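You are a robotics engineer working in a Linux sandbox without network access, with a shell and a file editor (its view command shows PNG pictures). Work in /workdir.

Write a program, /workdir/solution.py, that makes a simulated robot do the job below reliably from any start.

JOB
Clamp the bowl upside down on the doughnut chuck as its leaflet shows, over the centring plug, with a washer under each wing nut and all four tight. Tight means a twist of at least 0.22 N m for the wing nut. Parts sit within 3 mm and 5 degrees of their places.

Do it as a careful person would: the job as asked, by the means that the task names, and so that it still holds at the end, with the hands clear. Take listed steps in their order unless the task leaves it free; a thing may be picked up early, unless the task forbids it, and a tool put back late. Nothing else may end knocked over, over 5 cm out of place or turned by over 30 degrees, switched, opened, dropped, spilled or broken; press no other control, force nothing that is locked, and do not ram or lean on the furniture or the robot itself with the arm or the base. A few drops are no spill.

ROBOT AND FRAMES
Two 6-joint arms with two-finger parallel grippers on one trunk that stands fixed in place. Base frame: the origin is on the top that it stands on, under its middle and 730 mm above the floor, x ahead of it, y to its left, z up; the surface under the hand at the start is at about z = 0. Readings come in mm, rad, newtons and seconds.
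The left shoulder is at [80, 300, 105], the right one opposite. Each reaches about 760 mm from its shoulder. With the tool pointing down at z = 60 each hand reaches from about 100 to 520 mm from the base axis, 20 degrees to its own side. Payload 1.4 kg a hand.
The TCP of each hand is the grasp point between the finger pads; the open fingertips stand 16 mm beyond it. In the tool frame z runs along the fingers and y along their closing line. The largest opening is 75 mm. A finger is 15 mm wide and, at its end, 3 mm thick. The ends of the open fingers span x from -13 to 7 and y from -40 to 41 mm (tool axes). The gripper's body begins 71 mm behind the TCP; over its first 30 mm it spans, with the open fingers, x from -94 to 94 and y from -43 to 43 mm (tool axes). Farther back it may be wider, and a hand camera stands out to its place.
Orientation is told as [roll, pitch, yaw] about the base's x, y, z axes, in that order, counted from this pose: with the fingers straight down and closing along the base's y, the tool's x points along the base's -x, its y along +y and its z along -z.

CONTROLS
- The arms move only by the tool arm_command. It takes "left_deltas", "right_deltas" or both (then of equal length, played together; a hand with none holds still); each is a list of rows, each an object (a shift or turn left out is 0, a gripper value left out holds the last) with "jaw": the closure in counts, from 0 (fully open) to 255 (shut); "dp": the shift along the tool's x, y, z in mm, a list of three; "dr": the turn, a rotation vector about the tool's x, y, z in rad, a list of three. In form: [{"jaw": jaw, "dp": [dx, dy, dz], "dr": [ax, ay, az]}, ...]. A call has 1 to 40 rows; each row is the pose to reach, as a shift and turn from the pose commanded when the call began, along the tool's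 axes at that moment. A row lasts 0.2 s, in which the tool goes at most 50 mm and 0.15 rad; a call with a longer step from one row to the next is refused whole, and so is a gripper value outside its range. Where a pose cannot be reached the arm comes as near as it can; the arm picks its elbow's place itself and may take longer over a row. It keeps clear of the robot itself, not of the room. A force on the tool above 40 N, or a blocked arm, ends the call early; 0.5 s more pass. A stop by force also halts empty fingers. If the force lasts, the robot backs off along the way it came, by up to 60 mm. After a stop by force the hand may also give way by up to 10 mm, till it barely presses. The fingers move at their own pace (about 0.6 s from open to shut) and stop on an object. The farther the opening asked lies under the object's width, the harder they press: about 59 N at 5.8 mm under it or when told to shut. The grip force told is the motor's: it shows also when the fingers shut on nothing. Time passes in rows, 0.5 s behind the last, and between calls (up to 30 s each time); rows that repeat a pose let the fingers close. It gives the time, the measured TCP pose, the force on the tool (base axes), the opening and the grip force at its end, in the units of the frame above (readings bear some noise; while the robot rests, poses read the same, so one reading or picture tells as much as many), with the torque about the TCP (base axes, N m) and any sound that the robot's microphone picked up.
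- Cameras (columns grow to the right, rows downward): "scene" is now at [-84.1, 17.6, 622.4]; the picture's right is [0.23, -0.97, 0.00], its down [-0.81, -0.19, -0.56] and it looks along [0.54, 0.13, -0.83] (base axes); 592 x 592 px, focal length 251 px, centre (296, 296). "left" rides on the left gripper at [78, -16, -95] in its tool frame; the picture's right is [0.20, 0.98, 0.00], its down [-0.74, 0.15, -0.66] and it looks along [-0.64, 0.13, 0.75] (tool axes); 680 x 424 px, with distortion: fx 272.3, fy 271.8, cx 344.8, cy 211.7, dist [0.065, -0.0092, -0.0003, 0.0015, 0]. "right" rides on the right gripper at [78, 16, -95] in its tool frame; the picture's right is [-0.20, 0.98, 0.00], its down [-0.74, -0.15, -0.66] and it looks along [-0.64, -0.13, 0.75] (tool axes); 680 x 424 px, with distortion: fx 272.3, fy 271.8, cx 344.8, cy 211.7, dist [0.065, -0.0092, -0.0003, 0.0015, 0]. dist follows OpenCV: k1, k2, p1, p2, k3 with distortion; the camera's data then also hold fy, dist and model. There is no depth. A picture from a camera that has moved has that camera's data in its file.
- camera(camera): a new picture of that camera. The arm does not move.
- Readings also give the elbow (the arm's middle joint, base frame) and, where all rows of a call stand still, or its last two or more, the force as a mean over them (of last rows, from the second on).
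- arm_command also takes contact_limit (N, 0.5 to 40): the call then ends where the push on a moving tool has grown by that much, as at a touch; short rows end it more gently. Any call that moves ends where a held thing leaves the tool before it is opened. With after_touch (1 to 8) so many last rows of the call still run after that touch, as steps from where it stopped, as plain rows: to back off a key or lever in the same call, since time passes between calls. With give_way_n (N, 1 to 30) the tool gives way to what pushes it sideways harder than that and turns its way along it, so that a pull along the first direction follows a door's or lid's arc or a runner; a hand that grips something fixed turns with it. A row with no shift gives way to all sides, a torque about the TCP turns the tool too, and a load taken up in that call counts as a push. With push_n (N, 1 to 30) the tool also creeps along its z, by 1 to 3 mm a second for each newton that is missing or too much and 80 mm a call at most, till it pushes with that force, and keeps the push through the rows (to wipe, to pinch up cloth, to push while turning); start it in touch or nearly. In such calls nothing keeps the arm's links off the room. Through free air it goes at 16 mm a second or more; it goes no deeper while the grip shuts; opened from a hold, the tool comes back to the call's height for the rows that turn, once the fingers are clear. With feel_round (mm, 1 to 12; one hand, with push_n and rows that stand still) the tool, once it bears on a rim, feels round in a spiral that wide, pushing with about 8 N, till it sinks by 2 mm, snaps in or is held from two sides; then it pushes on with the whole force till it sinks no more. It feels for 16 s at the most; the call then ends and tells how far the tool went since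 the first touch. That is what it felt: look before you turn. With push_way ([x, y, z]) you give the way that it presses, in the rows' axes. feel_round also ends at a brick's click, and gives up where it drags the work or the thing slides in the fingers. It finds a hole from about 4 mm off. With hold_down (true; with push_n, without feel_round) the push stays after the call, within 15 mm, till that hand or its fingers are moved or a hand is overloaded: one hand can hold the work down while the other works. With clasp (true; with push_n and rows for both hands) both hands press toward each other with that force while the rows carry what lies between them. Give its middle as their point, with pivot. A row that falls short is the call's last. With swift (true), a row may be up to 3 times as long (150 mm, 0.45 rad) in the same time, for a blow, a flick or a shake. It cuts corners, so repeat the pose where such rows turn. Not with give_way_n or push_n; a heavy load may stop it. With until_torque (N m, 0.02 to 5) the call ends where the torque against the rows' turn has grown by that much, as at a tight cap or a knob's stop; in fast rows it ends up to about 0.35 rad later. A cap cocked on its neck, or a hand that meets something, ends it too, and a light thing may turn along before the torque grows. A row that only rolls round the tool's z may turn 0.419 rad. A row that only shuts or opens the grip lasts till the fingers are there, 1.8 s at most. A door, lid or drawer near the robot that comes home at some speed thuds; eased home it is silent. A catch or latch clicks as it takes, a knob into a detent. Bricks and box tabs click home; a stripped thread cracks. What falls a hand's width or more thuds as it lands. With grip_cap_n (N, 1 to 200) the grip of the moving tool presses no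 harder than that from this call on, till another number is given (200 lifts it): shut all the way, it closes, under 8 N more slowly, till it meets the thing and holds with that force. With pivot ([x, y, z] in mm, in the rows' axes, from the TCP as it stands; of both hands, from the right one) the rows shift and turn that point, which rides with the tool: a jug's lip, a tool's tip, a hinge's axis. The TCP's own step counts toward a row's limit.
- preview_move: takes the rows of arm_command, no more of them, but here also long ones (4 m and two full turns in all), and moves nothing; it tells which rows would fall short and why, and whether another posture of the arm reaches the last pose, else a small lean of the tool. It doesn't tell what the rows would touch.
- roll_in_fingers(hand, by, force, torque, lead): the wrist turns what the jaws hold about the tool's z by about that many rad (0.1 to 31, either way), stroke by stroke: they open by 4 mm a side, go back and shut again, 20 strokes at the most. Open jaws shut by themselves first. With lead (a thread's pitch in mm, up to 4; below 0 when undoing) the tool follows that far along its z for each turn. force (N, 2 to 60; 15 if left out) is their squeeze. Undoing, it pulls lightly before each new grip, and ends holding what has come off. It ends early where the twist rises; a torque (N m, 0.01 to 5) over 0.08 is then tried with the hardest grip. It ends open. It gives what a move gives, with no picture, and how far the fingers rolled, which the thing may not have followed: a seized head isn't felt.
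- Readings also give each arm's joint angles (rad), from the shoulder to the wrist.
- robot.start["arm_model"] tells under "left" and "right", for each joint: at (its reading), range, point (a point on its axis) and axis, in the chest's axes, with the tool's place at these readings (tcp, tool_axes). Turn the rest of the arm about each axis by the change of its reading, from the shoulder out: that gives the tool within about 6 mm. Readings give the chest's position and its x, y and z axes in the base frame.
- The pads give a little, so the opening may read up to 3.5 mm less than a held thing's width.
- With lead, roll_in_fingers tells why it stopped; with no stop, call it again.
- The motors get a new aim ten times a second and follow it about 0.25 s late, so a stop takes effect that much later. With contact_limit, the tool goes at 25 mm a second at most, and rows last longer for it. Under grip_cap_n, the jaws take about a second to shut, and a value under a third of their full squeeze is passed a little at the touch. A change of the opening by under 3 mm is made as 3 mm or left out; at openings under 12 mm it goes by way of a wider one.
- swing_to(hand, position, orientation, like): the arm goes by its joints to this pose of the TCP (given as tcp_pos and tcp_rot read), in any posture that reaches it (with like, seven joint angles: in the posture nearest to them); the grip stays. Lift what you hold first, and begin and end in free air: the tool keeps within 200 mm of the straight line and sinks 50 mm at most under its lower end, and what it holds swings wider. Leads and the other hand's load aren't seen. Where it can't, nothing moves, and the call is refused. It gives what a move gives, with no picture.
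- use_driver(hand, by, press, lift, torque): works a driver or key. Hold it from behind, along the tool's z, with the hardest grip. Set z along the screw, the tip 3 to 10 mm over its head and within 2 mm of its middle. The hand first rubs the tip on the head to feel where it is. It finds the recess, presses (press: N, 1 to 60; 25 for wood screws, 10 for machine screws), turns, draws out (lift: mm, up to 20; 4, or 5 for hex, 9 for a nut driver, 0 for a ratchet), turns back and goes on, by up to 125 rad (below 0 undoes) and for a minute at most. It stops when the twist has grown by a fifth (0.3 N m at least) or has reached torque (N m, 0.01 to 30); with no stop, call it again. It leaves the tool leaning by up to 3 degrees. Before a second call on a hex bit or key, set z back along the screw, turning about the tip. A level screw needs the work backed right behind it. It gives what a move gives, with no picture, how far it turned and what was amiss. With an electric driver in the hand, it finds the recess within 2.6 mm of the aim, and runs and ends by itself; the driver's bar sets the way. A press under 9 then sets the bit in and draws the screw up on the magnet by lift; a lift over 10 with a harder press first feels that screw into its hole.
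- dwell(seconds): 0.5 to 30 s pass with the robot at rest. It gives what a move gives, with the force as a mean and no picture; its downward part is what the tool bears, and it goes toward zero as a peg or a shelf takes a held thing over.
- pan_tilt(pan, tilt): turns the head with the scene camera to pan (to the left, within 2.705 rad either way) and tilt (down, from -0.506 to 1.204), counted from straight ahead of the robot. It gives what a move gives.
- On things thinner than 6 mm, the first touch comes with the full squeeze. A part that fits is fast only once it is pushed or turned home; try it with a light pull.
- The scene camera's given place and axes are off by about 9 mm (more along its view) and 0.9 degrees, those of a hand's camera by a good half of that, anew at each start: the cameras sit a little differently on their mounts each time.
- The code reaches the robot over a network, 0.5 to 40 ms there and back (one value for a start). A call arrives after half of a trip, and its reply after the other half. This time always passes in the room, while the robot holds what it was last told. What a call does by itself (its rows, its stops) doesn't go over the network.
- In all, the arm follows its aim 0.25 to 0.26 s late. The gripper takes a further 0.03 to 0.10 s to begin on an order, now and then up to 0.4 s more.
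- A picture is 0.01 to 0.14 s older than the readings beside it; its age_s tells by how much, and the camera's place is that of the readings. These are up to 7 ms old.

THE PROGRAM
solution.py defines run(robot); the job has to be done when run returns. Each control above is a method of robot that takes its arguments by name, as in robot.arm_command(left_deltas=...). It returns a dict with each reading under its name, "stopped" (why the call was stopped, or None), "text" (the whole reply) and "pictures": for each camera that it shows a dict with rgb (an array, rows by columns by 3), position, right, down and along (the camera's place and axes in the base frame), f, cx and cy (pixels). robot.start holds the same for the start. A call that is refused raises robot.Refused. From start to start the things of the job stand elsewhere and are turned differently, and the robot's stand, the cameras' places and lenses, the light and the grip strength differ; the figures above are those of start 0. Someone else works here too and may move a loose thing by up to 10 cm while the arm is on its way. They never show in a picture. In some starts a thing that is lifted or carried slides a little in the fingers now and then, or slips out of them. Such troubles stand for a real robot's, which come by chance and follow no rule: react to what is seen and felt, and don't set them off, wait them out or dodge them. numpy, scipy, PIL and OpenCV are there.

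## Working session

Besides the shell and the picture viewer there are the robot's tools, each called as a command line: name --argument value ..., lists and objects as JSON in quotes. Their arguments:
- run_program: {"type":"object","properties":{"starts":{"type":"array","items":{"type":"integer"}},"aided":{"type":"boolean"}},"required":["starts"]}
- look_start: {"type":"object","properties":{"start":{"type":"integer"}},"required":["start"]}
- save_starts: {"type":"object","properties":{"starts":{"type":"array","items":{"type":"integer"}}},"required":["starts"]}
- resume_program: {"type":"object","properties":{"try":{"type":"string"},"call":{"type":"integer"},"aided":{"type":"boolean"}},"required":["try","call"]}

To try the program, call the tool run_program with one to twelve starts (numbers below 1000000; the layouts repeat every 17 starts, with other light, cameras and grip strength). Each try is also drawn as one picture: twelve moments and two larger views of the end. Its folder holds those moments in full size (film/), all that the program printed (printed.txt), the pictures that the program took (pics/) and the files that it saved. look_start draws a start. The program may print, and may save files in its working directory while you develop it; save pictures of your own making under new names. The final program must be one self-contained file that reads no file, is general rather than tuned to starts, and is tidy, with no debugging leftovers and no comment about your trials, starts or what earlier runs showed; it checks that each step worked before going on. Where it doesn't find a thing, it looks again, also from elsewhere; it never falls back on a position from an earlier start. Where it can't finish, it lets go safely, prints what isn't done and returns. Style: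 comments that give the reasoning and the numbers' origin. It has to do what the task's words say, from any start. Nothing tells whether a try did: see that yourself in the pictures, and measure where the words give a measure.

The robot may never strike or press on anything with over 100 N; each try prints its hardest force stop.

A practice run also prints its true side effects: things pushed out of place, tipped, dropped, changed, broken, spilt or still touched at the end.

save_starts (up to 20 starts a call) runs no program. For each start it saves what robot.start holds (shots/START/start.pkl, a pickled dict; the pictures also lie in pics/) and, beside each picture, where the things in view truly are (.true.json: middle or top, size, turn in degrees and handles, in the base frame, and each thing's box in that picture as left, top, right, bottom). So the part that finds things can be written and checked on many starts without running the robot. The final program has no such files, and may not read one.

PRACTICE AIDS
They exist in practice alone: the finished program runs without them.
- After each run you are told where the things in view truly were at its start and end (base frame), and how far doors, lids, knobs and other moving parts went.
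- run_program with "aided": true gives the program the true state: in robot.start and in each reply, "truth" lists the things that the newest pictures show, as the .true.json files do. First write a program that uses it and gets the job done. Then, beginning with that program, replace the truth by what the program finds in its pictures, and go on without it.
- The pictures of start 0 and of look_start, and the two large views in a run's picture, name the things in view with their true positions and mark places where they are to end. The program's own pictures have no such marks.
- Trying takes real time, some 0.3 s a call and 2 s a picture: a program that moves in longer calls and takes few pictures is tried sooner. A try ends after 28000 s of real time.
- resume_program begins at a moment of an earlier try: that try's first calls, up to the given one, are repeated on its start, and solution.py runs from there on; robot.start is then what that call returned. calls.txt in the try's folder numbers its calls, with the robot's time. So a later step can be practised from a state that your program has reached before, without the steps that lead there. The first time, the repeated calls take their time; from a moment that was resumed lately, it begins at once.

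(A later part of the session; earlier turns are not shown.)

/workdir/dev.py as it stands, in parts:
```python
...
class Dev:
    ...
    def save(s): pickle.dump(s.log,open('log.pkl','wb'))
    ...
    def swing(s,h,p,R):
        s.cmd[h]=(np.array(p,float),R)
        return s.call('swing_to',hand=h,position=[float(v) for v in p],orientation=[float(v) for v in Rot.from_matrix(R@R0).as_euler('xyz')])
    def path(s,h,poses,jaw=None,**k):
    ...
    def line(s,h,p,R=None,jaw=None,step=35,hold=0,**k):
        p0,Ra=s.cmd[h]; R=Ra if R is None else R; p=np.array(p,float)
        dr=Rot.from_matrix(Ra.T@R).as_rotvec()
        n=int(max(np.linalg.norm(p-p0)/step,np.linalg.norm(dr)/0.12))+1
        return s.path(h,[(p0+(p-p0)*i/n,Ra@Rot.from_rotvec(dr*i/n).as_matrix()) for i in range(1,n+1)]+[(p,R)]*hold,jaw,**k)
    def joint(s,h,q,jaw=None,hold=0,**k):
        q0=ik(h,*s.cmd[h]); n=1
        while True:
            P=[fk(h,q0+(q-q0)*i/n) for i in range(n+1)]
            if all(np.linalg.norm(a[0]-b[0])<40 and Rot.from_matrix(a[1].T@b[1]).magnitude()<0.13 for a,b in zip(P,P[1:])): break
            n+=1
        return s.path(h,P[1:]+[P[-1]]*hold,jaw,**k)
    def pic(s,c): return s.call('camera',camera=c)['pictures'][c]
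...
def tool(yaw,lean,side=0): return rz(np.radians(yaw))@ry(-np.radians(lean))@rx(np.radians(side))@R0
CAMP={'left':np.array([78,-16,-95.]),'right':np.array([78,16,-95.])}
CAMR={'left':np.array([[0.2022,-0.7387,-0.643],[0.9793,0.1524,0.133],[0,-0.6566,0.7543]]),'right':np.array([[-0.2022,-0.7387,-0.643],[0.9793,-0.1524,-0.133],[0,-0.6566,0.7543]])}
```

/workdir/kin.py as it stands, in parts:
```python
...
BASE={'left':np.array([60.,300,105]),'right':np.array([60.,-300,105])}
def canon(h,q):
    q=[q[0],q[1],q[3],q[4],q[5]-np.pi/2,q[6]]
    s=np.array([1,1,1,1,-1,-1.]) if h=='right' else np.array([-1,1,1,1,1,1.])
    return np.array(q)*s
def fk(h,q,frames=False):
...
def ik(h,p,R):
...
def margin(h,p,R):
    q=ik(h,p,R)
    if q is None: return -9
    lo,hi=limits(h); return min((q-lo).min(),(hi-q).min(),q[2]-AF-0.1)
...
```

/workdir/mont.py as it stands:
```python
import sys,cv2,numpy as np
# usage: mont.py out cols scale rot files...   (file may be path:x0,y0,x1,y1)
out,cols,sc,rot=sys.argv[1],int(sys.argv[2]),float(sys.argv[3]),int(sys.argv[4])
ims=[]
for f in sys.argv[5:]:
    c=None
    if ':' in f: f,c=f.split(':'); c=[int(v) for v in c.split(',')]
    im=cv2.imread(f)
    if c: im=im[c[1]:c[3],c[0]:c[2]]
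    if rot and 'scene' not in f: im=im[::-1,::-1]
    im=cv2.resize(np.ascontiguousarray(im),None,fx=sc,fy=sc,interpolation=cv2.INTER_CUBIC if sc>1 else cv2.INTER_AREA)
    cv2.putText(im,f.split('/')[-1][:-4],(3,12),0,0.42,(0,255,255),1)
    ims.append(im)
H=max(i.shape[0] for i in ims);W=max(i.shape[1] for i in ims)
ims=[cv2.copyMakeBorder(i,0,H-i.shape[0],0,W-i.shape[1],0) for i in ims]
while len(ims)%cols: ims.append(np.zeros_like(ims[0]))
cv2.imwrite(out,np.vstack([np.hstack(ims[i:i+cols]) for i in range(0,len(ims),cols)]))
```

run_program --starts '[3]' --aided true

```text
start 3: the program ran to its end; ended at 249 s after 273 calls; force stops 0; side effects: none; picture: runs/004_start3/film.png
truly, at the start (base frame, mm): centring plug middle [198.0, -36.0, 13.0], turned -139.0 degrees; turned bowl middle [306.0, -425.0, 28.0], turned -10.0 degrees; plywood clamp ring middle [603.0, 261.0, 17.0], turned -151.0 degrees; steel washer middle [314.0, 321.0, 19.0], turned -95.0 degrees; steel washer middle [310.0, 265.0, 19.0], turned -95.0 degrees; steel washer middle [305.0, 210.0, 19.0], turned -95.0 degrees; steel washer middle [300.0, 154.0, 19.0], turned -95.0 degrees; wing nut middle [217.0, 177.0, 6.0], turned 155.0 degrees; wing nut middle [503.0, 81.0, 6.0], turned -175.0 degrees; wing nut middle [356.0, 335.0, 14.0], turned 65.0 degrees; wing nut middle [394.0, 245.0, 10.0], turned -97.0 degrees; long peg board middle [331.0, 235.0, 11.0], turned -95.0 degrees; chuck leaflet middle [608.0, -266.0, 133.0], turned -91.0 degrees; ring rest middle [584.0, 328.0, 8.0], turned -121.0 degrees; turned spindle middle [413.0, -700.0, 21.0], turned -90.0 degrees; acorn finial middle [267.0, -686.0, 13.0], turned -90.0 degrees
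truly, at the end (base frame, mm): centring plug middle [198.0, -36.0, 13.0], turned -139.0 degrees; turned bowl middle [306.0, -425.0, 28.0], turned -10.0 degrees; plywood clamp ring middle [603.0, 261.0, 17.0], turned -151.0 degrees; steel washer middle [314.0, 321.0, 19.0], turned -95.0 degrees; steel washer middle [310.0, 265.0, 19.0], turned -95.0 degrees; steel washer middle [305.0, 210.0, 19.0], turned -95.0 degrees; steel washer middle [300.0, 154.0, 19.0], turned -95.0 degrees; wing nut middle [217.0, 177.0, 6.0], turned 155.0 degrees; wing nut middle [503.0, 81.0, 6.0], turned -175.0 degrees; wing nut middle [356.0, 335.0, 14.0], turned 65.0 degrees; wing nut middle [394.0, 245.0, 10.0], turned -97.0 degrees; long peg board middle [331.0, 235.0, 11.0], turned -95.0 degrees; ring rest middle [584.0, 328.0, 8.0], turned -121.0 degrees; chuck leaflet middle [608.0, -266.0, 133.0], turned -91.0 degrees; turned spindle middle [413.0, -700.0, 21.0], turned -90.0 degrees
[]
```

```bash
cd /workdir; P=runs/004_start3/pics; python3 mont.py view/a.png 4 0.7 1 $(ls $P/*_right.png | tail -n +2 | head -16); python3 -c "
from dev import *
np.set_printoptions(precision=1,suppress=True,linewidth=170)
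L=pickle.load(open('runs/004_start3/log.pkl','rb'))
h='right'
for e in L[:14]+L[81:81+96:1]:
    if e['name']=='camera': continue
    qc=ik(h,*e['cmd'][h]); q=canon(h,e['last'][h+'_joint angles'])
    if e['n']<100 or e['n']%2: print(e['n'],e['name'][:3],'%.1f'%e['last']['time_s'],(q*1000).round(),(qc-q)*1000,e['last'][h+'_wrist_force'],e['last'][h+'_moment'])
"
```

```text
1 swi 1.0 [  28.  119. 1585. 1178.   -2.  -28.] [ 3.3 -6.7  9.7 -5.1 -5.9 -2.2] [3.3, -0.6, 2.5] [-0.01, 0.04, 0.01]
2 swi 1.9 [  28.  120. 1585. 1178.   -2.  -28.] [ 3.3 -7.7  9.7 -5.1 -5.9 -2.2] [1.1, -0.7, 1.3] [0.04, 0.01, 0.02]
3 arm 4.3 [  771.    99.  1580.  1358.  -323. -1899.] [-1.4 -6.5 -7.7 11.1 -7.1 -3.2] [1.2, 0.3, -1.0] [0.05, 0.02, 0.03]
4 dwe 5.8 [  771.    99.  1580.  1358.  -323. -1897.] [-1.4 -6.5 -7.7 11.1 -7.1 -5.2] [0.8, -0.2, -1.0] [0.07, 0.02, 0.08]
6 arm 9.0 [ 883. -237. 1869. 1225. -326. -307.] [  0.6 -11.5  12.6  -7.6  -2.    5.7] [1.5, 1.5, 1.8] [-0.03, 0.05, -0.03]
7 dwe 10.5 [ 883. -237. 1869. 1225. -326. -307.] [  0.6 -11.5  12.6  -7.6  -2.    5.7] [1.4, 1.6, 1.5] [-0.02, 0.05, -0.05]
9 arm 12.3 [ 569.  138. 1557. 1466.  159.  426.] [ -8.8   7.7 -14.6  13.    8.1  11.2] [-5.0, -1.3, -4.1] [-0.04, -0.04, -0.05]
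10 dwe 13.8 [ 567.  138. 1553. 1466.  159.  426.] [ -6.8   7.7 -10.6  13.    8.1  11.2] [-2.7, -0.2, -1.8] [-0.02, -0.06, 0.0]
12 arm 16.6 [ 791. -274. 1946. 1461. -419. -995.] [ 2.7 -2.5  4.8  4.  -8.3 -5.6] [0.4, -1.2, -0.4] [0.07, 0.02, 0.06]
13 dwe 18.1 [ 791. -274. 1946. 1461. -417. -993.] [  2.7  -2.5   4.8   4.  -10.3  -7.6] [1.2, -0.2, 0.6] [0.05, 0.02, 0.0]
82 arm 107.1 [   7. -340. 1932. 1115.   -2.   -5.] [ -2.   -1.3  10.2 -10.6   2.2   5. ] [-0.4, 0.9, 0.9] [-0.05, 0.03, -0.05]
83 arm 107.9 [  10. -340. 1932. 1114.   -3.   -5.] [-0.  -1.3 10.2 -9.6  3.2  5. ] [0.8, -0.2, 1.2] [0.0, 0.03, -0.01]
84 arm 108.6 [  12. -342. 1934. 1112.   -2.   -3.] [ 3.   0.7  8.2 -7.6  2.2  3. ] [1.4, 1.5, 2.7] [-0.02, 0.06, -0.07]
85 arm 109.3 [  17. -342. 1934. 1112.   -3.   -5.] [ 3.   0.7  8.2 -7.6  3.2  5. ] [0.5, -0.4, 1.9] [0.01, 0.05, -0.03]
86 arm 110.1 [  21. -342. 1934. 1112.   -2.   -3.] [ 4.   0.7  8.2 -7.6  2.2  3. ] [1.6, -0.1, 2.1] [-0.02, 0.07, -0.03]
87 arm 110.8 [  30. -342. 1937. 1112.   -3.   -3.] [-0.   0.7  5.2 -7.6  3.2  3. ] [2.5, -0.7, 3.0] [0.0, 0.02, -0.03]
88 arm 111.5 [  33. -342. 1939. 1110.   -3.   -2.] [ 2.   0.7  3.2 -5.6  3.2  2. ] [1.6, -0.8, 1.2] [-0.03, 0.03, 0.0]
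89 arm 112.3 [  38. -342. 1939. 1110.   -2.   -2.] [ 2.   0.7  3.2 -5.6  2.2  2. ] [0.4, 0.3, 0.9] [0.01, -0.01, 0.01]
90 arm 113.0 [  35. -339. 1939. 1110.   -2.   -2.] [ 0.  -2.3  3.2 -5.6  2.2  2. ] [-1.5, 0.0, -1.9] [0.01, -0.01, -0.02]
91 arm 113.8 [  35. -339. 1939. 1110.   -2.   -2.] [-5.  -2.3  3.2 -5.6  2.2  2. ] [-0.1, 0.2, -0.9] [-0.05, 0.05, -0.01]
92 arm 114.5 [  33. -339. 1939. 1108.   -3.   -3.] [-8.  -2.3  3.2 -3.6  3.2  3. ] [0.8, 1.4, 0.9] [-0.02, 0.06, -0.04]
93 arm 115.2 [  28. -339. 1939. 1108.   -3.   -3.] [-8.  -2.3  3.2 -3.6  3.2  3. ] [-0.2, 1.6, 1.3] [-0.02, -0.03, 0.05]
94 arm 116.0 [  17. -339. 1939. 1108.   -2.    2.] [-2.  -2.3  3.2 -3.6  2.2 -2. ] [1.3, 0.6, 0.4] [-0.01, 0.02, -0.05]
95 arm 116.7 [  12. -339. 1939. 1108.   -3.   -0.] [-2.  -2.3  3.2 -3.6  3.2  0. ] [-0.6, 0.7, -0.2] [0.02, -0.02, 0.01]
96 arm 117.5 [   7. -339. 1939. 1108.   -3.    2.] [-2.  -2.3  3.2 -3.6  3.2 -2. ] [0.4, 1.0, -0.1] [0.0, -0.01, -0.06]
97 arm 118.2 [   7. -339. 1939. 1108.   -3.   -0.] [-7.  -2.3  3.2 -3.6  3.2  0. ] [0.1, 0.9, 0.6] [0.02, 0.06, 0.01]
98 arm 118.9 [  -2. -339. 1939. 1108.   -3.    2.] [-3.  -2.3  3.2 -3.6  3.2 -2. ] [-1.1, 1.1, -1.8] [0.03, 0.01, -0.08]
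99 arm 119.7 [  -9. -339. 1939. 1108.   -3.    2.] [-1.  -2.3  3.2 -3.6  3.2 -2. ] [0.8, 1.5, 1.8] [0.01, 0.04, -0.02]
101 arm 121.1 [ -24. -339. 1939. 1108.   -0.    3.] [ 4.  -2.3  3.2 -3.6  0.2 -3. ] [-0.2, 1.3, -0.5] [-0.04, 0.07, -0.02]
103 arm 122.6 [ -23. -339. 1939. 1108.   -3.   -2.] [-7.  -2.3  3.2 -3.6  3.2  2. ] [0.6, 1.2, 0.6] [0.03, -0.01, 0.0]
105 arm 124.1 [ -35. -339. 1939. 1108.   -2.   -0.] [-5.  -2.3  3.2 -3.6  2.2  0. ] [0.2, 0.5, 0.2] [0.0, -0.01, 0.03]
107 arm 125.6 [ -30. -339. 1939. 1108.   -3.   -2.] [ 0.  -2.3  3.2 -3.6  3.2  2. ] [0.0, -0.2, -0.3] [0.0, 0.04, 0.03]
109 arm 127.0 [ -19. -339. 1939. 1108.   -3.   -2.] [-1.  -2.3  3.2 -3.6  3.2  2. ] [-0.2, -1.0, -0.5] [0.03, -0.03, -0.01]
111 arm 128.5 [ -10. -339. 1939. 1108.   -3.   -2.] [ 0.  -2.3  3.2 -3.6  3.2  2. ] [1.1, -1.1, -0.4] [-0.01, -0.01, 0.05]
113 arm 130.0 [  -3. -339. 1939. 1108.   -2.   -0.] [ 3.  -2.3  3.2 -3.6  2.2  0. ] [1.8, -1.3, 1.9] [0.0, 0.02, 0.01]
115 arm 131.5 [   0. -335. 1939. 1107.   -2.   -0.] [ 0.   3.7  3.2 -2.6  2.2  0. ] [0.0, -0.6, 0.5] [-0.02, 0.0, -0.02]
117 arm 132.9 [   0. -326. 1939. 1107.   -2.   -0.] [ 0.   4.7  3.2 -2.6  2.2  0. ] [-0.5, -0.9, 0.3] [-0.01, 0.03, 0.02]
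119 arm 134.4 [   2. -312. 1939. 1107.   -2.   -0.] [-2.   0.7  3.2 -2.6  2.2  0. ] [-0.4, -0.5, -0.7] [-0.01, 0.05, -0.01]
121 arm 135.9 [   0. -305. 1939. 1107.   -2.   -0.] [ 0.   3.7  3.2 -2.6  2.2  0. ] [1.4, -0.4, 1.7] [-0.03, 0.02, -0.01]
123 arm 137.5 [   2. -307. 1941. 1107.   -3.   -2.] [-2.  -4.3  1.2 -2.6  3.2  2. ] [4.0, -1.6, 2.4] [0.02, 0.07, 0.07]
125 arm 138.9 [   0. -309. 1939. 1107.   -2.   -0.] [  0.  -12.3   3.2  -2.6   2.2   0. ] [0.9, -0.8, -0.1] [0.02, -0.01, 0.01]
127 arm 140.4 [   2. -323. 1941. 1105.   -2.   -0.] [-2.  -8.3  1.2 -0.6  2.2  0. ] [2.1, -0.8, 0.4] [0.04, 0.02, -0.01]
129 arm 141.9 [   2. -335. 1941. 1105.   -2.   -0.] [-2.  -6.3  1.2 -0.6  2.2  0. ] [0.6, -0.5, 0.2] [0.0, 0.02, 0.04]
131 arm 143.4 [   2. -337. 1941. 1105.   -2.   -0.] [ -2.  -14.3   1.2  -0.6   2.2   0. ] [0.7, -0.2, 0.0] [-0.01, 0.01, 0.02]
133 arm 144.9 [   3. -347. 1941. 1101.   -2.   -0.] [ -3.  -14.3   1.2   3.4   2.2   0. ] [1.1, 0.1, 0.4] [0.0, 0.03, -0.04]
135 arm 146.3 [   5. -360. 1941. 1101.   -2.   -0.] [ -5.  -11.3   1.2   3.4   2.2   0. ] [0.0, -1.2, 0.7] [0.05, -0.06, 0.02]
137 arm 147.8 [   5. -370. 1941. 1101.   -2.   -0.] [ -5.  -11.3   1.2   3.4   2.2   0. ] [-0.4, -0.7, -0.5] [-0.01, 0.0, 0.07]
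139 arm 149.3 [   2. -370. 1941. 1103.   -2.   -0.] [-2.  -1.3  1.2  1.4  2.2  0. ] [0.1, 0.1, -0.6] [-0.01, 0.0, -0.02]
141 arm 150.8 [   2. -367. 1941. 1103.   -2.   -0.] [-2.   5.7  1.2  1.4  2.2  0. ] [-0.7, -0.1, 0.2] [0.0, 0.02, -0.01]
143 arm 152.2 [   0. -349. 1941. 1108.   -2.   -0.] [ 0.  -2.3  1.2 -3.6  2.2  0. ] [-0.9, 0.0, -0.3] [-0.01, -0.04, 0.01]
145 arm 153.7 [   2. -342. 1941. 1107.   -2.   -0.] [-2.   0.7  1.2 -2.6  2.2  0. ] [-0.4, 0.9, -0.2] [-0.01, -0.02, -0.01]
147 arm 155.2 [   2. -342. 1948. 1107.   -2.   -0.] [-2.   0.7  4.2 -2.6  2.2  0. ] [1.9, -0.1, 2.3] [-0.05, 0.04, -0.03]
149 arm 156.7 [   2. -342. 1958. 1107.   -2.   -0.] [-2.   0.7  4.2 -2.6  2.2  0. ] [0.9, -0.1, 0.4] [0.01, -0.02, 0.04]
151 arm 158.1 [   0. -342. 1969. 1107.   -2.   -0.] [ 0.   0.7  3.2 -2.6  2.2  0. ] [0.9, 1.1, 1.1] [-0.01, -0.01, -0.01]
153 arm 159.6 [   3. -342. 1976. 1107.   -2.   -0.] [-3.   0.7  6.2 -2.6  2.2  0. ] [-1.6, 0.1, -0.5] [0.0, -0.03, 0.05]
155 arm 161.1 [   3. -337. 1976. 1107.   -3.   -0.] [-3.  -4.3 -3.8 -2.6  3.2  0. ] [0.0, 0.2, 0.1] [0.05, 0.09, 0.03]
157 arm 162.7 [   3. -339. 1965. 1107.   -2.   -0.] [-3.  -2.3 -2.8 -2.6  2.2  0. ] [0.1, -0.8, 0.3] [0.02, 0.06, -0.05]
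159 arm 164.1 [   3. -339. 1965. 1105.   -2.   -0.] [ -3.   -2.3 -12.8  -0.6   2.2   0. ] [-0.5, 0.0, -2.0] [0.03, 0.04, 0.04]
161 arm 165.6 [   2. -339. 1950. 1105.    2.   -0.] [-2.  -2.3 -7.8 -0.6 -1.8  0. ] [-1.2, 0.3, -1.5] [0.0, 0.01, 0.03]
163 arm 167.1 [   2. -340. 1943. 1103.    2.   -0.] [ -2.   -1.3 -10.8   1.4  -1.8   0. ] [-1.9, -0.1, -2.2] [0.03, -0.02, 0.01]
165 arm 168.6 [   3. -337. 1927. 1103.    2.   -0.] [-3.  -4.3 -4.8  1.4 -1.8  0. ] [-1.5, -0.6, -2.3] [0.04, -0.01, 0.01]
167 arm 170.2 [   2. -337. 1918. 1105.    2.    3.] [-2.  -4.3 -5.8 -0.6 -1.8 -3. ] [-2.1, -0.2, -2.4] [-0.01, -0.03, 0.01]
169 arm 171.7 [   0. -337. 1901. 1105.    2.   -2.] [ 0.  -4.3  1.2 -0.6 -1.8  2. ] [0.6, -0.6, -0.9] [-0.01, -0.02, 0.0]
171 arm 173.2 [  -2. -337. 1902. 1105.    2.   -0.] [ 2.  -4.3 10.2 -0.6 -1.8  0. ] [-0.7, 1.6, -0.3] [-0.03, -0.04, -0.02]
173 arm 174.7 [  -2. -339. 1915. 1105.    2.   -0.] [ 2.  -2.3  7.2 -0.6 -1.8  0. ] [2.5, 1.5, 2.0] [-0.03, 0.07, -0.04]
175 arm 176.2 [   0. -337. 1922. 1105.    2.   -2.] [ 0.  -4.3 10.2 -0.6 -1.8  2. ] [0.5, 0.3, 1.1] [0.01, 0.02, -0.02]
177 arm 177.6 [  -2. -337. 1936. 1105.    2.   -0.] [ 2.  -4.3  6.2 -0.6 -1.8  0. ] [0.4, -0.4, 1.2] [-0.02, 0.03, -0.01]
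```

View /workdir/view/a.png

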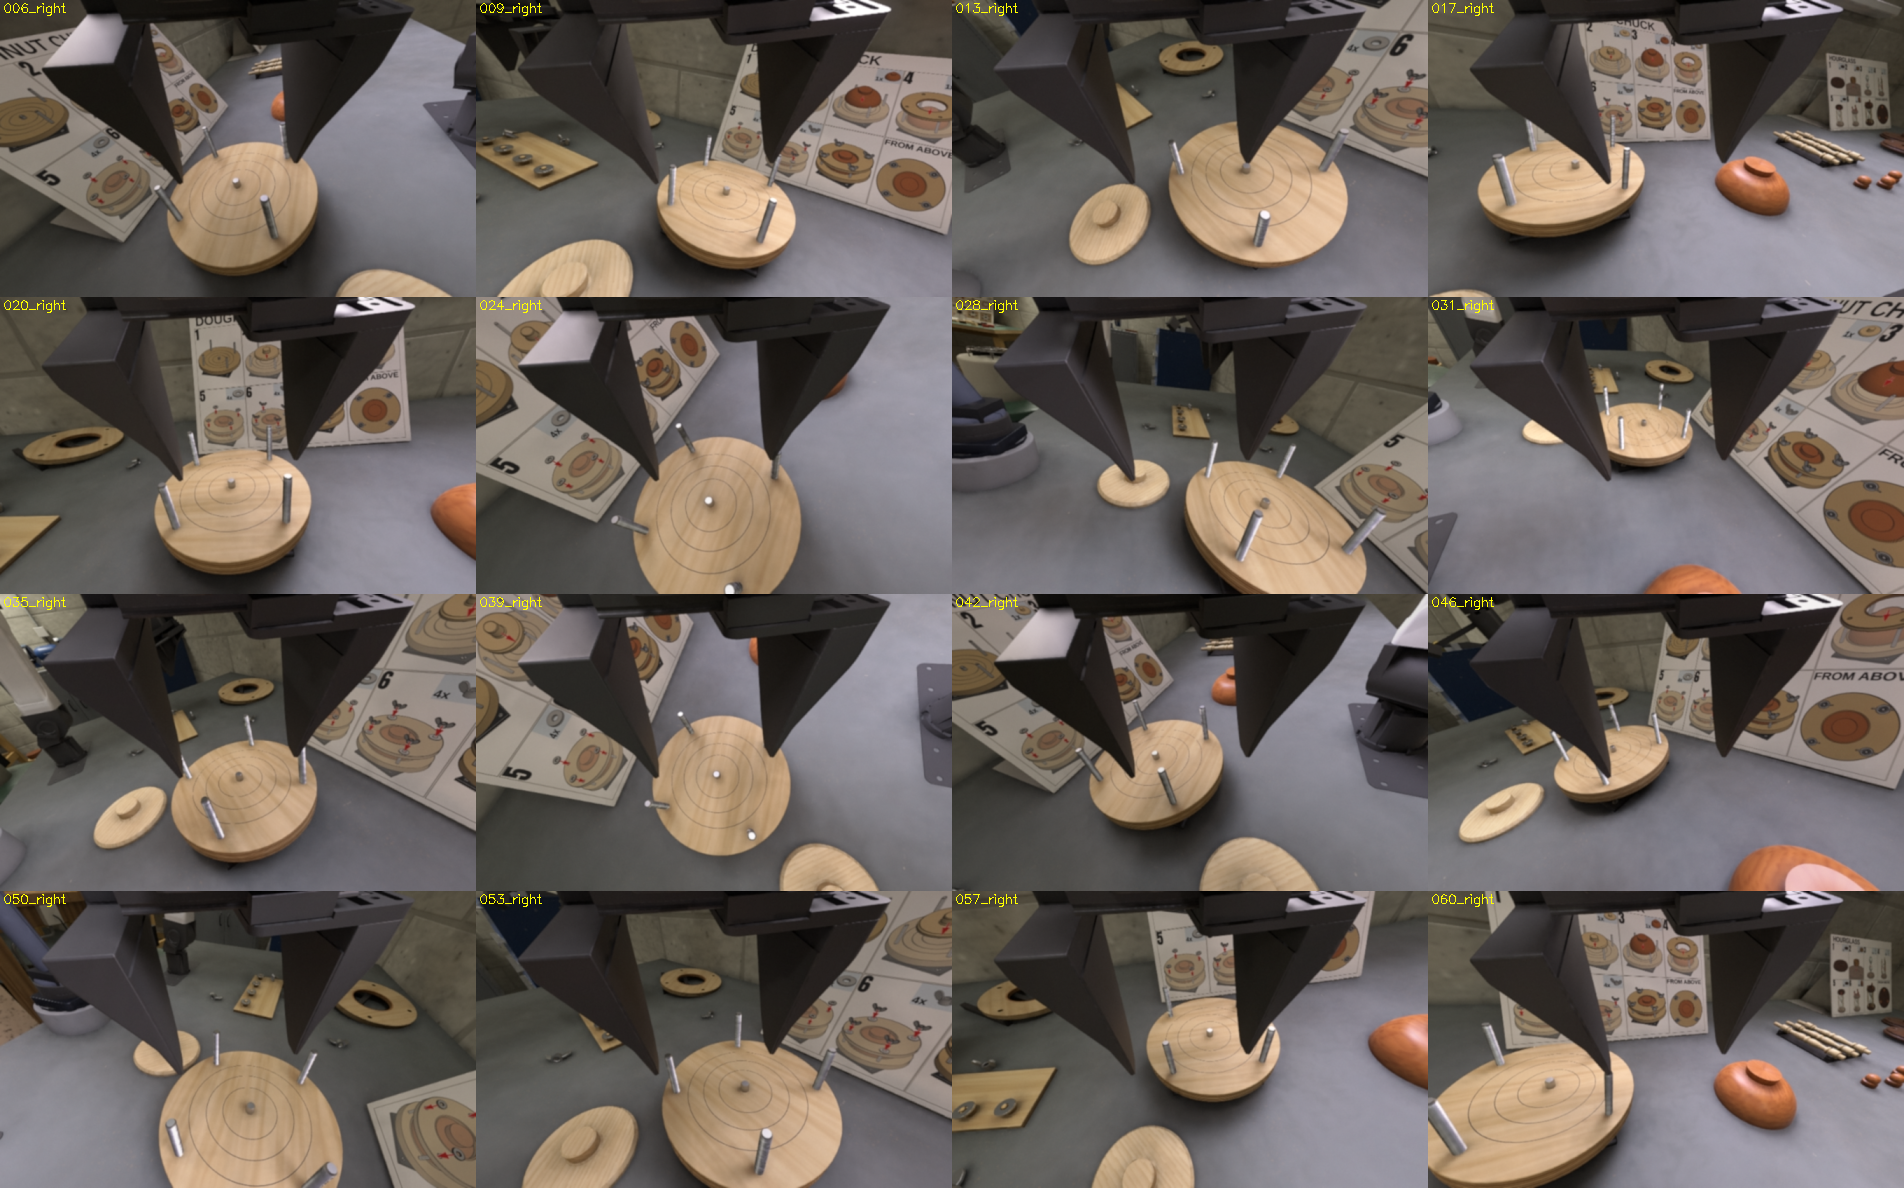

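```bash
cd /workdir; cat > sfm.py <<'EOF'
import sys,glob,json,cv2,pickle
from dev import *
from scipy.optimize import least_squares
from scipy.sparse import lil_matrix, coo_matrix
np.set_printoptions(precision=2,suppress=True,linewidth=170)
run,h=sys.argv[1],sys.argv[2]
F=sorted(glob.glob(f'{run}/pics/*_{h}.png'))[1:]
L=[e for e in pickle.load(open(f'{run}/log.pkl','rb')) if e['name']=='camera' and e['args']['camera']==h]
assert len(F)==len(L)
ims=[cv2.imread(f) for f in F]; P=[e['r']['pics'][h] for e in L]
G=np.array([cv2.cvtColor(i,cv2.COLOR_BGR2GRAY) for i in ims])
med=np.percentile(G,70,axis=0)
m=((med<75)).astype(np.uint8); m[:150]=0
sd=np.array([cv2.Canny(g,30,60)>0 for g in G]).mean(0)
m|=(sd>0.4).astype(np.uint8); m=cv2.morphologyEx(m,cv2.MORPH_CLOSE,np.ones((25,25)));m=cv2.dilate(m,np.ones((11,11)))
cv2.imwrite('view/mask.png',m*255)
K=np.array([[P[0]['f'],0,P[0]['cx']],[0,P[0]['fy'],P[0]['cy']],[0,0,1]]);D=P[0]['dist']
sift=cv2.SIFT_create(contrastThreshold=0.008,enable_precise_upscale=True)
kp=[];ds=[]
for g in G:
    k,d=sift.detectAndCompute(g,1-m)
    kp.append(cv2.undistortPoints(np.array([a.pt for a in k]).reshape(-1,1,2),K,D).reshape(-1,2)); d=np.sqrt(d/d.sum(1,keepdims=True)); ds.append(d.astype(np.float32))
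Rs=[np.array([p['right'],p['down'],p['along']]).T for p in P];Cs=[np.array(p['position']) for p in P]
par={}
def find(a):
    while par.setdefault(a,a)!=a: a=par[a]
    return a
bf=cv2.BFMatcher()
for i in range(len(G)):
  for j in range(i):
    mm=[a for a,b in bf.knnMatch(ds[i],ds[j],k=2) if a.distance<0.78*b.distance]
    if len(mm)<20: continue
    a=np.array([kp[i][x.queryIdx] for x in mm]);b=np.array([kp[j][x.trainIdx] for x in mm])
    ra=np.c_[a,np.ones(len(a))]@Rs[i].T;rb=np.c_[b,np.ones(len(a))]@Rs[j].T
    ra/=np.linalg.norm(ra,axis=1)[:,None];rb/=np.linalg.norm(rb,axis=1)[:,None]
    t=Cs[i]-Cs[j];t/=np.linalg.norm(t)
    ok=np.abs(np.cross(ra,rb)@t)<0.15
    if ok.sum()<15: continue
    E,inl=cv2.findEssentialMat(a[ok],b[ok],np.eye(3),cv2.USAC_ACCURATE,0.999,0.8/272)
    if inl is None or inl.sum()<15: continue
    for x in np.array(mm)[ok][inl.ravel()>0]: par[find((i,x.queryIdx))]=find((j,x.trainIdx))
tr={}
for a in list(par): tr.setdefault(find(a),[]).append(a)
tr=[t for t in tr.values() if len(t)>=3 and len({a[0] for a in t})==len(t)]
def tri(t):
    A=np.zeros((3,3));b=np.zeros(3)
    for i,k in t:
        r=Rs[i]@np.r_[kp[i][k],1];r/=np.linalg.norm(r);M=np.eye(3)-np.outer(r,r);A+=M;b+=M@Cs[i]
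    return np.linalg.solve(A+1e-9*np.eye(3),b)
def err(t,X):
    c=np.array([Rs[i].T@(X-Cs[i]) for i,k in t])
    return np.where(c[:,2]>30,np.linalg.norm(c[:,:2]/c[:,2:]-np.array([kp[i][k] for i,k in t]),axis=1)*272,999)
R_r=[r.copy() for r in Rs];C_r=[c.copy() for c in Cs];n=len(G)
for thr,sc in [(30,4),(8,1.5),(3,.7),(1.5,.4),(1.2,.4)]:
    X=[tri(t) for t in tr]; use=[(t,x) for t,x in zip(tr,X) if err(t,x).max()<thr and np.linalg.norm(x)<2500]
    ci=np.array([i for t,x in use for i,k in t]);pi=np.array([j for j,(t,x) in enumerate(use) for _ in t]);ob=np.array([kp[i][k] for t,x in use for i,k in t])
    X=np.array([x for t,x in use]);Ra=np.array(Rs);Ca=np.array(Cs)
    for it in range(12):
        c=np.einsum('nji,nj->ni',Ra[ci],X[pi]-Ca[ci]); r=(c[:,:2]/c[:,2:]-ob)*272
        w=1/np.sqrt(1+(r**2).sum(1)/sc**2)/sc
        Jc=np.zeros((len(c),2,3));Jc[:,0,0]=Jc[:,1,1]=1/c[:,2];Jc[:,:,2]=-c[:,:2]/c[:,2:]**2;Jc*=272*w[:,None,None]
        JX=Jc@Ra[ci].transpose(0,2,1); d=X[pi]-Ca[ci]
        Jw=np.cross(JX,d[:,None,:]); JC=np.concatenate([Jw,-JX],2); rw=r*w[:,None]
        U=np.zeros((n,6,6));np.add.at(U,ci,JC.transpose(0,2,1)@JC);V=np.tile(np.eye(3)*1e-6,(len(X),1,1));np.add.at(V,pi,JX.transpose(0,2,1)@JX)
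        W=np.zeros((len(X),n,6,3));W[pi,ci]=JC.transpose(0,2,1)@JX;W=W.reshape(len(X),6*n,3)
        gc=np.zeros((n,6));np.add.at(gc,ci,np.einsum('nki,nk->ni',JC,rw));gx=np.zeros((len(X),3));np.add.at(gx,pi,np.einsum('nki,nk->ni',JX,rw))
        pw=np.array([1/.1**2]*3+[1/30.**2]*3)
        e=np.array([np.r_[Rot.from_matrix(Ra[i]@R_r[i].T).as_rotvec(),Ca[i]-C_r[i]] for i in range(n)])
        U+=np.diag(pw);gc+=e*pw
        Vi=np.linalg.inv(V);WV=W@Vi
        S=-WV.transpose(1,0,2).reshape(6*n,-1)@W.transpose(1,0,2).reshape(6*n,-1).T
        for i in range(n):S[6*i:6*i+6,6*i:6*i+6]+=U[i]
        dc=-np.linalg.solve(S,gc.ravel()-np.einsum('pik,pk->i',WV,gx));dx=-np.einsum('pij,pj->pi',Vi,gx+np.einsum('pik,i->pk',W,dc))
        dc=dc.reshape(n,6);Ra=Rot.from_rotvec(dc[:,:3]).as_matrix()@Ra;Ca=Ca+dc[:,3:];X=X+dx
    Rs=list(Ra);Cs=list(Ca);print(len(use),np.median(np.linalg.norm(r,axis=1)))
cnt=np.bincount(ci,minlength=n)
for i in range(n): print(i,cnt[i],np.degrees(Rot.from_matrix(Rs[i]@R_r[i].T).as_rotvec()),Cs[i]-C_r[i],canon(h,L[i]['last'][h+'_joint angles']))
pickle.dump(dict(Rs=Rs,Cs=Cs,X=X,cnt=cnt,L=L,F=F,P=P,R_r=R_r,C_r=C_r),open(f'{run}/sfm_{h}.pkl','wb'))
EOF
time python3 sfm.py runs/004_start3 right
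```

```text
1013 0.34671831724627067
978 0.31105630595638106
951 0.2594316425892254
865 0.2008678868677784
799 0.19234877593203087
0 118 [-0.32  0.7   0.23] [ 6.72 -1.72 -1.94] [ 0.77  0.1   1.58  1.36 -0.32 -1.9 ]
1 182 [-0.76  1.17  0.26] [1.66 5.62 3.34] [ 0.88 -0.24  1.87  1.23 -0.33 -0.31]
2 117 [ 1.12 -0.04  0.5 ] [ 2.41  0.94 -3.69] [0.57 0.14 1.55 1.47 0.16 0.43]
3 166 [0.23 1.72 0.  ] [-1.94  5.25  3.29] [ 0.79 -0.27  1.95  1.46 -0.42 -0.99]
4 128 [-0.37  0.13  0.62] [1.15 0.86 0.76] [ 0.62 -0.21  1.9   1.13 -0.15 -0.48]
5 133 [ 0.05 -1.55  0.41] [-0.39 -5.59 -1.75] [ 0.3   0.03  1.67  1.28  0.14 -1.29]
6 91 [-0.55 -0.59  0.38] [-2.87  5.55  2.26] [ 0.61 -0.42  2.06  1.18  0.14  0.92]
7 88 [-0.93 -0.59  0.51] [-11.27  -2.52   3.41] [-0.14 -0.23  1.85  1.39  0.15  1.42]
8 147 [ 0.47 -1.41  0.23] [-2.62 -5.24 -2.08] [0.19 0.12 1.54 1.48 0.34 0.97]
9 126 [ 0.22 -2.32 -0.19] [ 0.23 -6.57 -1.33] [ 0.26  0.09  1.54  1.39  0.33 -1.43]
10 116 [0.26 0.42 0.37] [ 5.26  1.6  -0.57] [ 0.83  0.03  1.65  1.4  -0.2  -1.87]
11 106 [-0.57 -1.45  0.52] [-9.37 -3.73  0.64] [-0.19 -0.12  1.8   1.4   0.31  0.96]
12 61 [-0.05  0.    0.28] [ 0.61 -1.23 -1.37] [0.53 0.09 1.56 1.4  0.11 1.4 ]
13 157 [ 0.22 -0.02  0.47] [ 3.06 -0.56 -1.42] [0.56 0.03 1.66 1.28 0.08 0.34]
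14 80 [1.07 0.08 0.28] [ 5.18  2.02 -1.01] [ 0.7   0.04  1.62  1.41  0.03 -0.66]
15 179 [0.37 1.3  0.39] [-2.88  1.18  2.86] [ 0.53 -0.19  1.84  1.42 -0.36 -0.75]
16 173 [-0.51 -0.16  0.59] [-2.38 -1.19  1.43] [ 0.35 -0.02  1.54  1.45  0.08  1.24]
17 26 [-0.06  1.01  0.15] [ 4.44 -0.9  -3.92] [ 0.7   0.24  1.47  1.4  -0.05  1.28]
18 152 [-0.29  0.21  0.5 ] [0.8  5.42 1.94] [ 0.76 -0.33  1.97  1.18 -0.09 -0.2 ]
19 118 [-0.45  1.68  0.14] [-5.09  3.22  0.7 ] [ 0.56 -0.28  1.94  1.38 -0.3   1.  ]
20 109 [ 0.83 -0.97  0.46] [ 2.67 -5.1  -2.29] [ 0.46  0.2   1.49  1.41  0.08 -1.21]
21 162 [ 0.69 -1.12  0.37] [ 2.37 -3.88 -2.14] [ 0.39  0.14  1.48  1.42  0.15 -0.84]
22 136 [-0.43 -0.55  0.42] [-1.63  7.59  2.52] [ 0.72 -0.5   2.05  1.19  0.08  0.25]
23 189 [-0.38  0.55  0.68] [-3.99  1.17  1.9 ] [ 0.54 -0.38  2.    1.29 -0.33 -1.11]
24 158 [0.35 0.22 0.27] [ 4.47 -1.85 -0.53] [ 0.61  0.05  1.65  1.31 -0.13 -0.86]
25 162 [ 0.32 -0.22  0.64] [ 3.42 -0.33 -1.03] [ 0.58  0.02  1.6   1.34 -0.04 -0.75]
real	0m11.313s
user	0m15.321s
sys	0m0.651s
```

```bash
cd /workdir; cat > fitk.py <<'EOF'
import sys
from dev import *
from scipy.optimize import least_squares
np.set_printoptions(precision=2,suppress=True,linewidth=170)
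run,h=sys.argv[1],sys.argv[2]
S=pickle.load(open(f'{run}/sfm_{h}.pkl','rb'))
Q=np.array([canon(h,e['last'][h+'_joint angles']) for e in S['L']]);n=len(Q)
Qc=np.array([ik(h,*e['cmd'][h]) for e in S['L']])
# mount given
M=[(fk(h,q)[1].T@(c-fk(h,q)[0]),fk(h,q)[1].T@R) for q,c,R in zip(Q,S['C_r'],S['R_r'])]
mp=np.mean([m[0] for m in M],0);mR=Rot.from_matrix([m[1] for m in M]).mean().as_matrix()
print(mp,np.std([m[0] for m in M],0))
def tau(q):
    p,R,P,A=fk(h,q,True)
    ms=[(1.2,(P[1]+P[2])/2,1),(1.0,(P[2]+P[3])/2,2),(0.4,(P[3]+P[4])/2,3),(0.35,P[4]+R[:,2]*15,4),(0.7,p+R@[-40,0,-90],5)]
    return np.array([sum(A[j]@np.cross(c-P[j],[0,0,-9.81e-3*m]) for m,c,l in ms if l>=j) for j in range(6)])
T=np.array([tau(q) for q in Q])
def model(x,i,dq=None):
    d=x[13:19]+x[19:25]*T[i]+x[25:31]*np.tanh(T[i]/0.03) if dq is None else dq
    p,R=fk(h,Q[i]+d); return p+R@(mp+x[7:10]),R@Rot.from_rotvec(x[10:13]).as_matrix()@mR
def obs(x,i):
    G=Rot.from_rotvec(x[:3]).as_matrix(); c0=np.array([350,-150,0])
    return c0+(1+x[6])*G@(S['Cs'][i]-c0)+x[3:6],G@S['Rs'][i]
def r1(x,i,dq=None):
    c,R=model(x,i,dq);co,Ro=obs(x,i); return np.r_[(co-c),Rot.from_matrix(Ro@R.T).as_rotvec()*250]
sig=np.r_[[.1]*3,[30]*3,.1,[4]*3,[.01]*3,[.03]*6,[.002]*3,[.03]*3,[.02]*6]
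def res(x): return np.r_[np.concatenate([r1(x,i) for i in range(n) if S['cnt'][i]>40]),x/sig*.7]
x=least_squares(res,np.zeros(31),x_scale=sig).x
print('glob',np.degrees(x[:3]),x[3:6],x[6],'mount',x[7:10],np.degrees(x[10:13]));print('off',np.degrees(x[13:19]));print('flex',np.degrees(x[19:25]));print('lash',np.degrees(x[25:31]))
for i in range(n):
    d=least_squares(lambda d:np.r_[r1(x,i,d),d*3],np.zeros(6)).x
    print(i,r1(x,i),'dq',np.degrees(d),'T',T[i],'lag',((Qc[i]-Q[i])*1000).round())
pickle.dump([obs(x,i) for i in range(n)],open(f'{run}/poses_{h}.pkl','wb'))
EOF
python3 fitk.py runs/004_start3 right
```

```text
[ 77.9   16.59 -94.65] [0.59 0.31 0.24]
glob [ 0.78 -0.56  3.76] [4.43 8.04 4.28] -0.013815856104963128 mount [-3.05  0.14  2.15] [-0.66  0.12 -0.47]
off [-0.43 -0.05 -0.27 -0.84  0.88  4.04]
flex [-0.    0.05 -0.02  0.42  0.91  0.01]
lash [-0.   -0.02 -0.12  0.01  0.03  0.12]
0 [ 1.03 -0.08  0.09  0.16  0.04 -0.83] dq [-0.55  0.31 -0.59 -0.74  1.07  3.98] T [0.   5.73 4.94 0.16 0.16 0.01] lag [-1. -7. -8. 11. -7. -5.]
1 [ 0.05 -0.11  0.45 -0.2   0.37 -0.69] dq [-0.53  0.16 -0.61 -0.49  1.08  3.94] T [ 0.    3.28  5.13  0.38  0.17 -0.01] lag [  1. -12.  13.  -8.  -2.   6.]
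2 [-0.23  0.57 -0.18 -0.34  0.09  0.82] dq [-0.24  0.26 -0.44 -0.88  0.72  4.04] T [ 0.    5.83  4.74 -0.05 -0.08  0.  ] lag [ -7.   8. -11.  13.   8.  11.]
3 [ 0.1  -0.32 -0.1  -0.05 -0.06 -0.87] dq [-0.56 -0.01 -0.41 -0.8   1.08  3.94] T [ 0.    2.64  4.78 -0.    0.21 -0.01] lag [  3.  -2.   5.   4. -10.  -8.]
4 [-0.16 -0.07 -0.37  0.02  0.23 -0.2 ] dq [-0.45  0.09 -0.37 -0.69  0.99  4.  ] T [0.   3.62 5.23 0.44 0.07 0.  ] lag [ -8.   2. -13.  -0.   6.   9.]
5 [-0.22  0.35 -0.04  0.02 -0.07  0.19] dq [-0.35  0.19 -0.46 -0.76  0.75  4.02] T [ 0.    5.27  5.03  0.24 -0.1   0.01] lag [ -3.   5. -12.   9.   4.  -7.]
6 [ 0.03 -0.03 -0.08  0.06 -0.04 -0.17] dq [-0.46  0.03 -0.47 -0.67  0.8   4.  ] T [ 0.    1.96  5.21  0.46 -0.06 -0.  ] lag [ 2. -6.  6. -6. -1.  8.]
7 [ 0.24 -0.18 -0.15 -0.14 -0.34  0.43] dq [-0.46  0.05 -0.41 -0.84  0.79  4.15] T [ 0.    3.1   4.93  0.2  -0.06 -0.  ] lag [-8.  4. -4.  6.  7. 12.]
8 [-0.06 -1.28 -0.21  0.23 -0.33 -0.46] dq [-0.71  0.14 -0.38 -0.89  0.73  4.24] T [ 0.    5.67  4.75 -0.02 -0.17  0.01] lag [ 1. -0. 11. -6.  5. -2.]
9 [ 0.63 -0.18  0.37  0.13  0.43 -0.66] dq [-0.5   0.3  -0.63 -0.63  0.7   3.96] T [ 0.    5.62  4.92  0.18 -0.21  0.  ] lag [  2.  -5. -11.  -5.  -4.  -5.]
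10 [-0.26 -0.38 -0.17 -0.04  0.2  -0.  ] dq [-0.46  0.11 -0.36 -0.79  1.02  4.07] T [0.   5.1  4.88 0.1  0.09 0.  ] lag [  7.  -6.   5.  12.  -9. -13.]
11 [ 0.36  0.26 -0.15  0.29  0.22  1.15] dq [-0.31  0.18 -0.49 -0.73  0.77  4.19] T [ 0.    3.88  4.86  0.07 -0.15  0.  ] lag [ -0. -10.  15.  -1.   7.   7.]
12 [-0.16 -0.35  0.2   0.22  0.14 -0.56] dq [-0.5   0.21 -0.55 -0.7   0.88  3.96] T [ 0.    5.57  4.89  0.13 -0.03 -0.  ] lag [  6.  11. -10.  -0.  -7.   1.]
13 [ 0.41 -0.43 -0.06 -0.02  0.23 -0.5 ] dq [-0.59  0.27 -0.53 -0.7   0.85  4.08] T [ 0.    5.23  5.03  0.24 -0.04  0.  ] lag [  5.  -8.   8.  -7.  -4. -13.]
14 [ 0.53  0.11  0.09  0.37  0.09 -0.45] dq [-0.54  0.25 -0.54 -0.82  0.9   4.03] T [ 0.    5.17  4.86  0.08 -0.03  0.  ] lag [  6.  11.  -5.  -2.  -6. -11.]
15 [-0.11  0.3   0.38  0.5   0.05  0.3 ] dq [-0.38  0.11 -0.56 -0.76  1.18  4.02] T [ 0.    3.33  4.85  0.09  0.18 -0.01] lag [-7. -6.  8. -0. -6. -3.]
16 [-0.15  0.65  0.37 -0.08 -0.24  0.8 ] dq [-0.26  0.11 -0.5  -0.69  0.81  4.03] T [ 0.    4.68  4.86  0.24 -0.02 -0.  ] lag [-1.  6. -9.  4.  5.  5.]
17 [-0.06 -0.35  0.08 -0.15  0.33 -0.59] dq [-0.49  0.33 -0.56 -0.7   0.97  3.95] T [ 0.    6.69  4.84  0.04  0.05 -0.  ] lag [ -2.  17. -22.   4.  -8.  10.]
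18 [ 0.32  0.26  0.38 -0.02  0.12 -0.37] dq [-0.48  0.18 -0.64 -0.57  0.94  3.99] T [ 0.    2.67  5.2   0.44  0.04 -0.  ] lag [  6. -11.  14. -13. -10. -10.]
19 [-0.45  0.37 -0.43 -0.51  0.4   0.53] dq [-0.23  0.03 -0.3  -0.75  1.02  3.93] T [ 0.    2.75  4.9   0.13  0.19 -0.01] lag [-4.  2. -5. -1. -9.  3.]
20 [-0.87  0.3  -0.5  -0.4  -0.48  0.84] dq [-0.28  0.17 -0.33 -0.92  0.66  4.09] T [ 0.    6.39  4.84  0.05 -0.07  0.  ] lag [-6.  7. -8.  4.  6. -4.]
21 [-0.26  0.44 -0.05 -0.29  0.12  0.12] dq [-0.32  0.26 -0.5  -0.73  0.69  3.98] T [ 0.    5.97  4.87  0.13 -0.11  0.  ] lag [ -4.   2. -19.  11.   6.   9.]
22 [ 0.07  0.1   0.19  0.23  0.01 -0.21] dq [-0.47  0.02 -0.55 -0.58  0.86  4.01] T [ 0.    1.43  5.22  0.56 -0.04 -0.  ] lag [ 4. -6.  6. -5. -6.  7.]
23 [-0.64 -0.28 -0.08  0.32 -0.24  0.83] dq [-0.41 -0.13 -0.35 -0.79  1.13  4.2 ] T [0.   2.14 5.07 0.34 0.16 0.  ] lag [ -3.   5. -14.  11. -11. -11.]
24 [ 0.46 -0.55  0.27 -0.05 -0.74 -0.49] dq [-0.56  0.11 -0.51 -0.77  0.85  4.07] T [0.   5.35 4.98 0.18 0.05 0.  ] lag [ -1.  24. -37.  11.   7.  11.]
25 [-0.68  0.52 -0.22 -0.29 -0.26  0.64] dq [-0.21  0.17 -0.44 -0.75  0.78  3.99] T [0.   5.13 4.98 0.24 0.   0.  ] lag [ -6.   0. -19.   8.   7.   7.]
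```

```bash
cd /workdir
cat > solution.py <<'EOF'
import sys; sys.path.insert(0,'/workdir')
from dev import *
def run(robot):
    d=Dev(robot); rng=np.random.default_rng(1)
    d.swing('right',[380,-290,150],tool(0,15))
    d.swing('left',[380,290,150],tool(0,15))
    h='left'
    for targets,N,dr,zmin in (([[331,235,10],[420,200,10],[560,260,10]],8,(190,300),100),([[394,245,10],[217,177,6],[503,81,6],[305,210,19],[356,335,14],[217,177,6],[394,245,10]],21,(110,150),48)):
      k=0;tries=0
      while k<N:
        t=np.array(targets[k%len(targets)])+rng.normal(0,4,3)*[1,1,0]; tries+=1
        if tries>4000: k+=1; tries=0; continue
        az=np.degrees(np.arctan2(*(t-BASE[h])[1::-1]))
        R=tool(az+rng.uniform(-100,100),rng.uniform(-35,20),rng.uniform(-15,15))
        dist=rng.uniform(*dr)
        Rc=R@CAMR[h]; c=t-Rc@[0,-0.4,1]*dist/1.08
        p=c-R@CAMP[h]
        if p[2]<zmin or p[0]>520 or margin(h,p,R)<0.05: continue
        q=ik(h,p,R); q0=ik(h,*d.cmd[h])
        if min(fk(h,q0+(q-q0)*u)[0][2] for u in np.linspace(0,1,9))<zmin-1: continue
        d.joint(h,q); d.pic(h); k+=1; tries=0
    d.joint(h,ik(h,[300,200,140],tool(-30,10)))
    d.joint('right',ik('right',[250,-300,160],tool(0,10)))
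    for jaw in (0,128,255):
        d.line('right',d.cmd['right'][0],jaw=jaw,hold=4); d.pic('right')
    d.joint('right',ik('right',[250,-60,170],tool(30,20)))
    d.joint('right',ik('right',[250,0,120],tool(0,0)))
    d.joint(h,ik(h,[240,170,170],tool(-90,35)))
    d.pic(h); d.line('right',d.cmd['right'][0],jaw=0,hold=4); d.pic(h)
    d.joint('right',ik('right',[250,-20,120],tool(-30,0))); d.pic(h)
    d.joint('right',ik('right',[250,-20,120],tool(90,0))); d.pic(h)
    d.pic('scene')
    d.save()
EOF
```

```text
(no output)
```

run_program --starts '[3]'

```text
start 3: the program ran to its end; ended at 114 s after 79 calls; force stops 0; side effects: none; picture: runs/005_start3/film.png
truly, at the start (base frame, mm): centring plug middle [198.0, -36.0, 13.0], turned -139.0 degrees; turned bowl middle [306.0, -425.0, 28.0], turned -10.0 degrees; plywood clamp ring middle [603.0, 261.0, 17.0], turned -151.0 degrees; steel washer middle [314.0, 321.0, 19.0], turned -95.0 degrees; steel washer middle [310.0, 265.0, 19.0], turned -95.0 degrees; steel washer middle [305.0, 210.0, 19.0], turned -95.0 degrees; steel washer middle [300.0, 154.0, 19.0], turned -95.0 degrees; wing nut middle [217.0, 177.0, 6.0], turned 155.0 degrees; wing nut middle [503.0, 81.0, 6.0], turned -175.0 degrees; wing nut middle [356.0, 335.0, 14.0], turned 65.0 degrees; wing nut middle [394.0, 245.0, 10.0], turned -97.0 degrees; long peg board middle [331.0, 235.0, 11.0], turned -95.0 degrees; chuck leaflet middle [608.0, -266.0, 133.0], turned -91.0 degrees; ring rest middle [584.0, 328.0, 8.0], turned -121.0 degrees; turned spindle middle [413.0, -700.0, 21.0], turned -90.0 degrees; acorn finial middle [267.0, -686.0, 13.0], turned -90.0 degrees
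truly, at the end (base frame, mm): centring plug middle [198.0, -36.0, 13.0], turned -139.0 degrees; turned bowl middle [306.0, -425.0, 28.0], turned -10.0 degrees; plywood clamp ring middle [603.0, 261.0, 17.0], turned -151.0 degrees; steel washer middle [314.0, 321.0, 19.0], turned -95.0 degrees; steel washer middle [310.0, 265.0, 19.0], turned -95.0 degrees; steel washer middle [305.0, 210.0, 19.0], turned -95.0 degrees; steel washer middle [300.0, 154.0, 19.0], turned -95.0 degrees; wing nut middle [217.0, 177.0, 6.0], turned 155.0 degrees; wing nut middle [503.0, 81.0, 6.0], turned -175.0 degrees; wing nut middle [356.0, 335.0, 14.0], turned 65.0 degrees; long peg board middle [331.0, 235.0, 11.0], turned -95.0 degrees; ring rest middle [584.0, 328.0, 8.0], turned -121.0 degrees; chuck leaflet middle [608.0, -266.0, 133.0], turned -91.0 degrees
```

```bash
cd /workdir; P=runs/005_start3/pics; ls $P/*.png | xargs -n1 basename | tr '\n' ' '; python3 mont.py view/a.png 2 1.4 1 $(ls $P/*_left.png | tail -n 4) $(ls $P/*_right.png | tail -n 2)
```

```text
000_left.png 000_right.png 000_scene.png 004_left.png 007_left.png 009_left.png 012_left.png 014_left.png 017_left.png 019_left.png 022_left.png 025_left.png 027_left.png 029_left.png 032_left.png 034_left.png 036_left.png 039_left.png 041_left.png 043_left.png 046_left.png 048_left.png 051_left.png 053_left.png 056_left.png 058_left.png 060_left.png 063_left.png 065_left.png 068_left.png 070_left.png 073_left.png 078_right.png 080_right.png 082_right.png 087_left.png 090_left.png 092_left.png 094_left.png 095_scene.png 
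```

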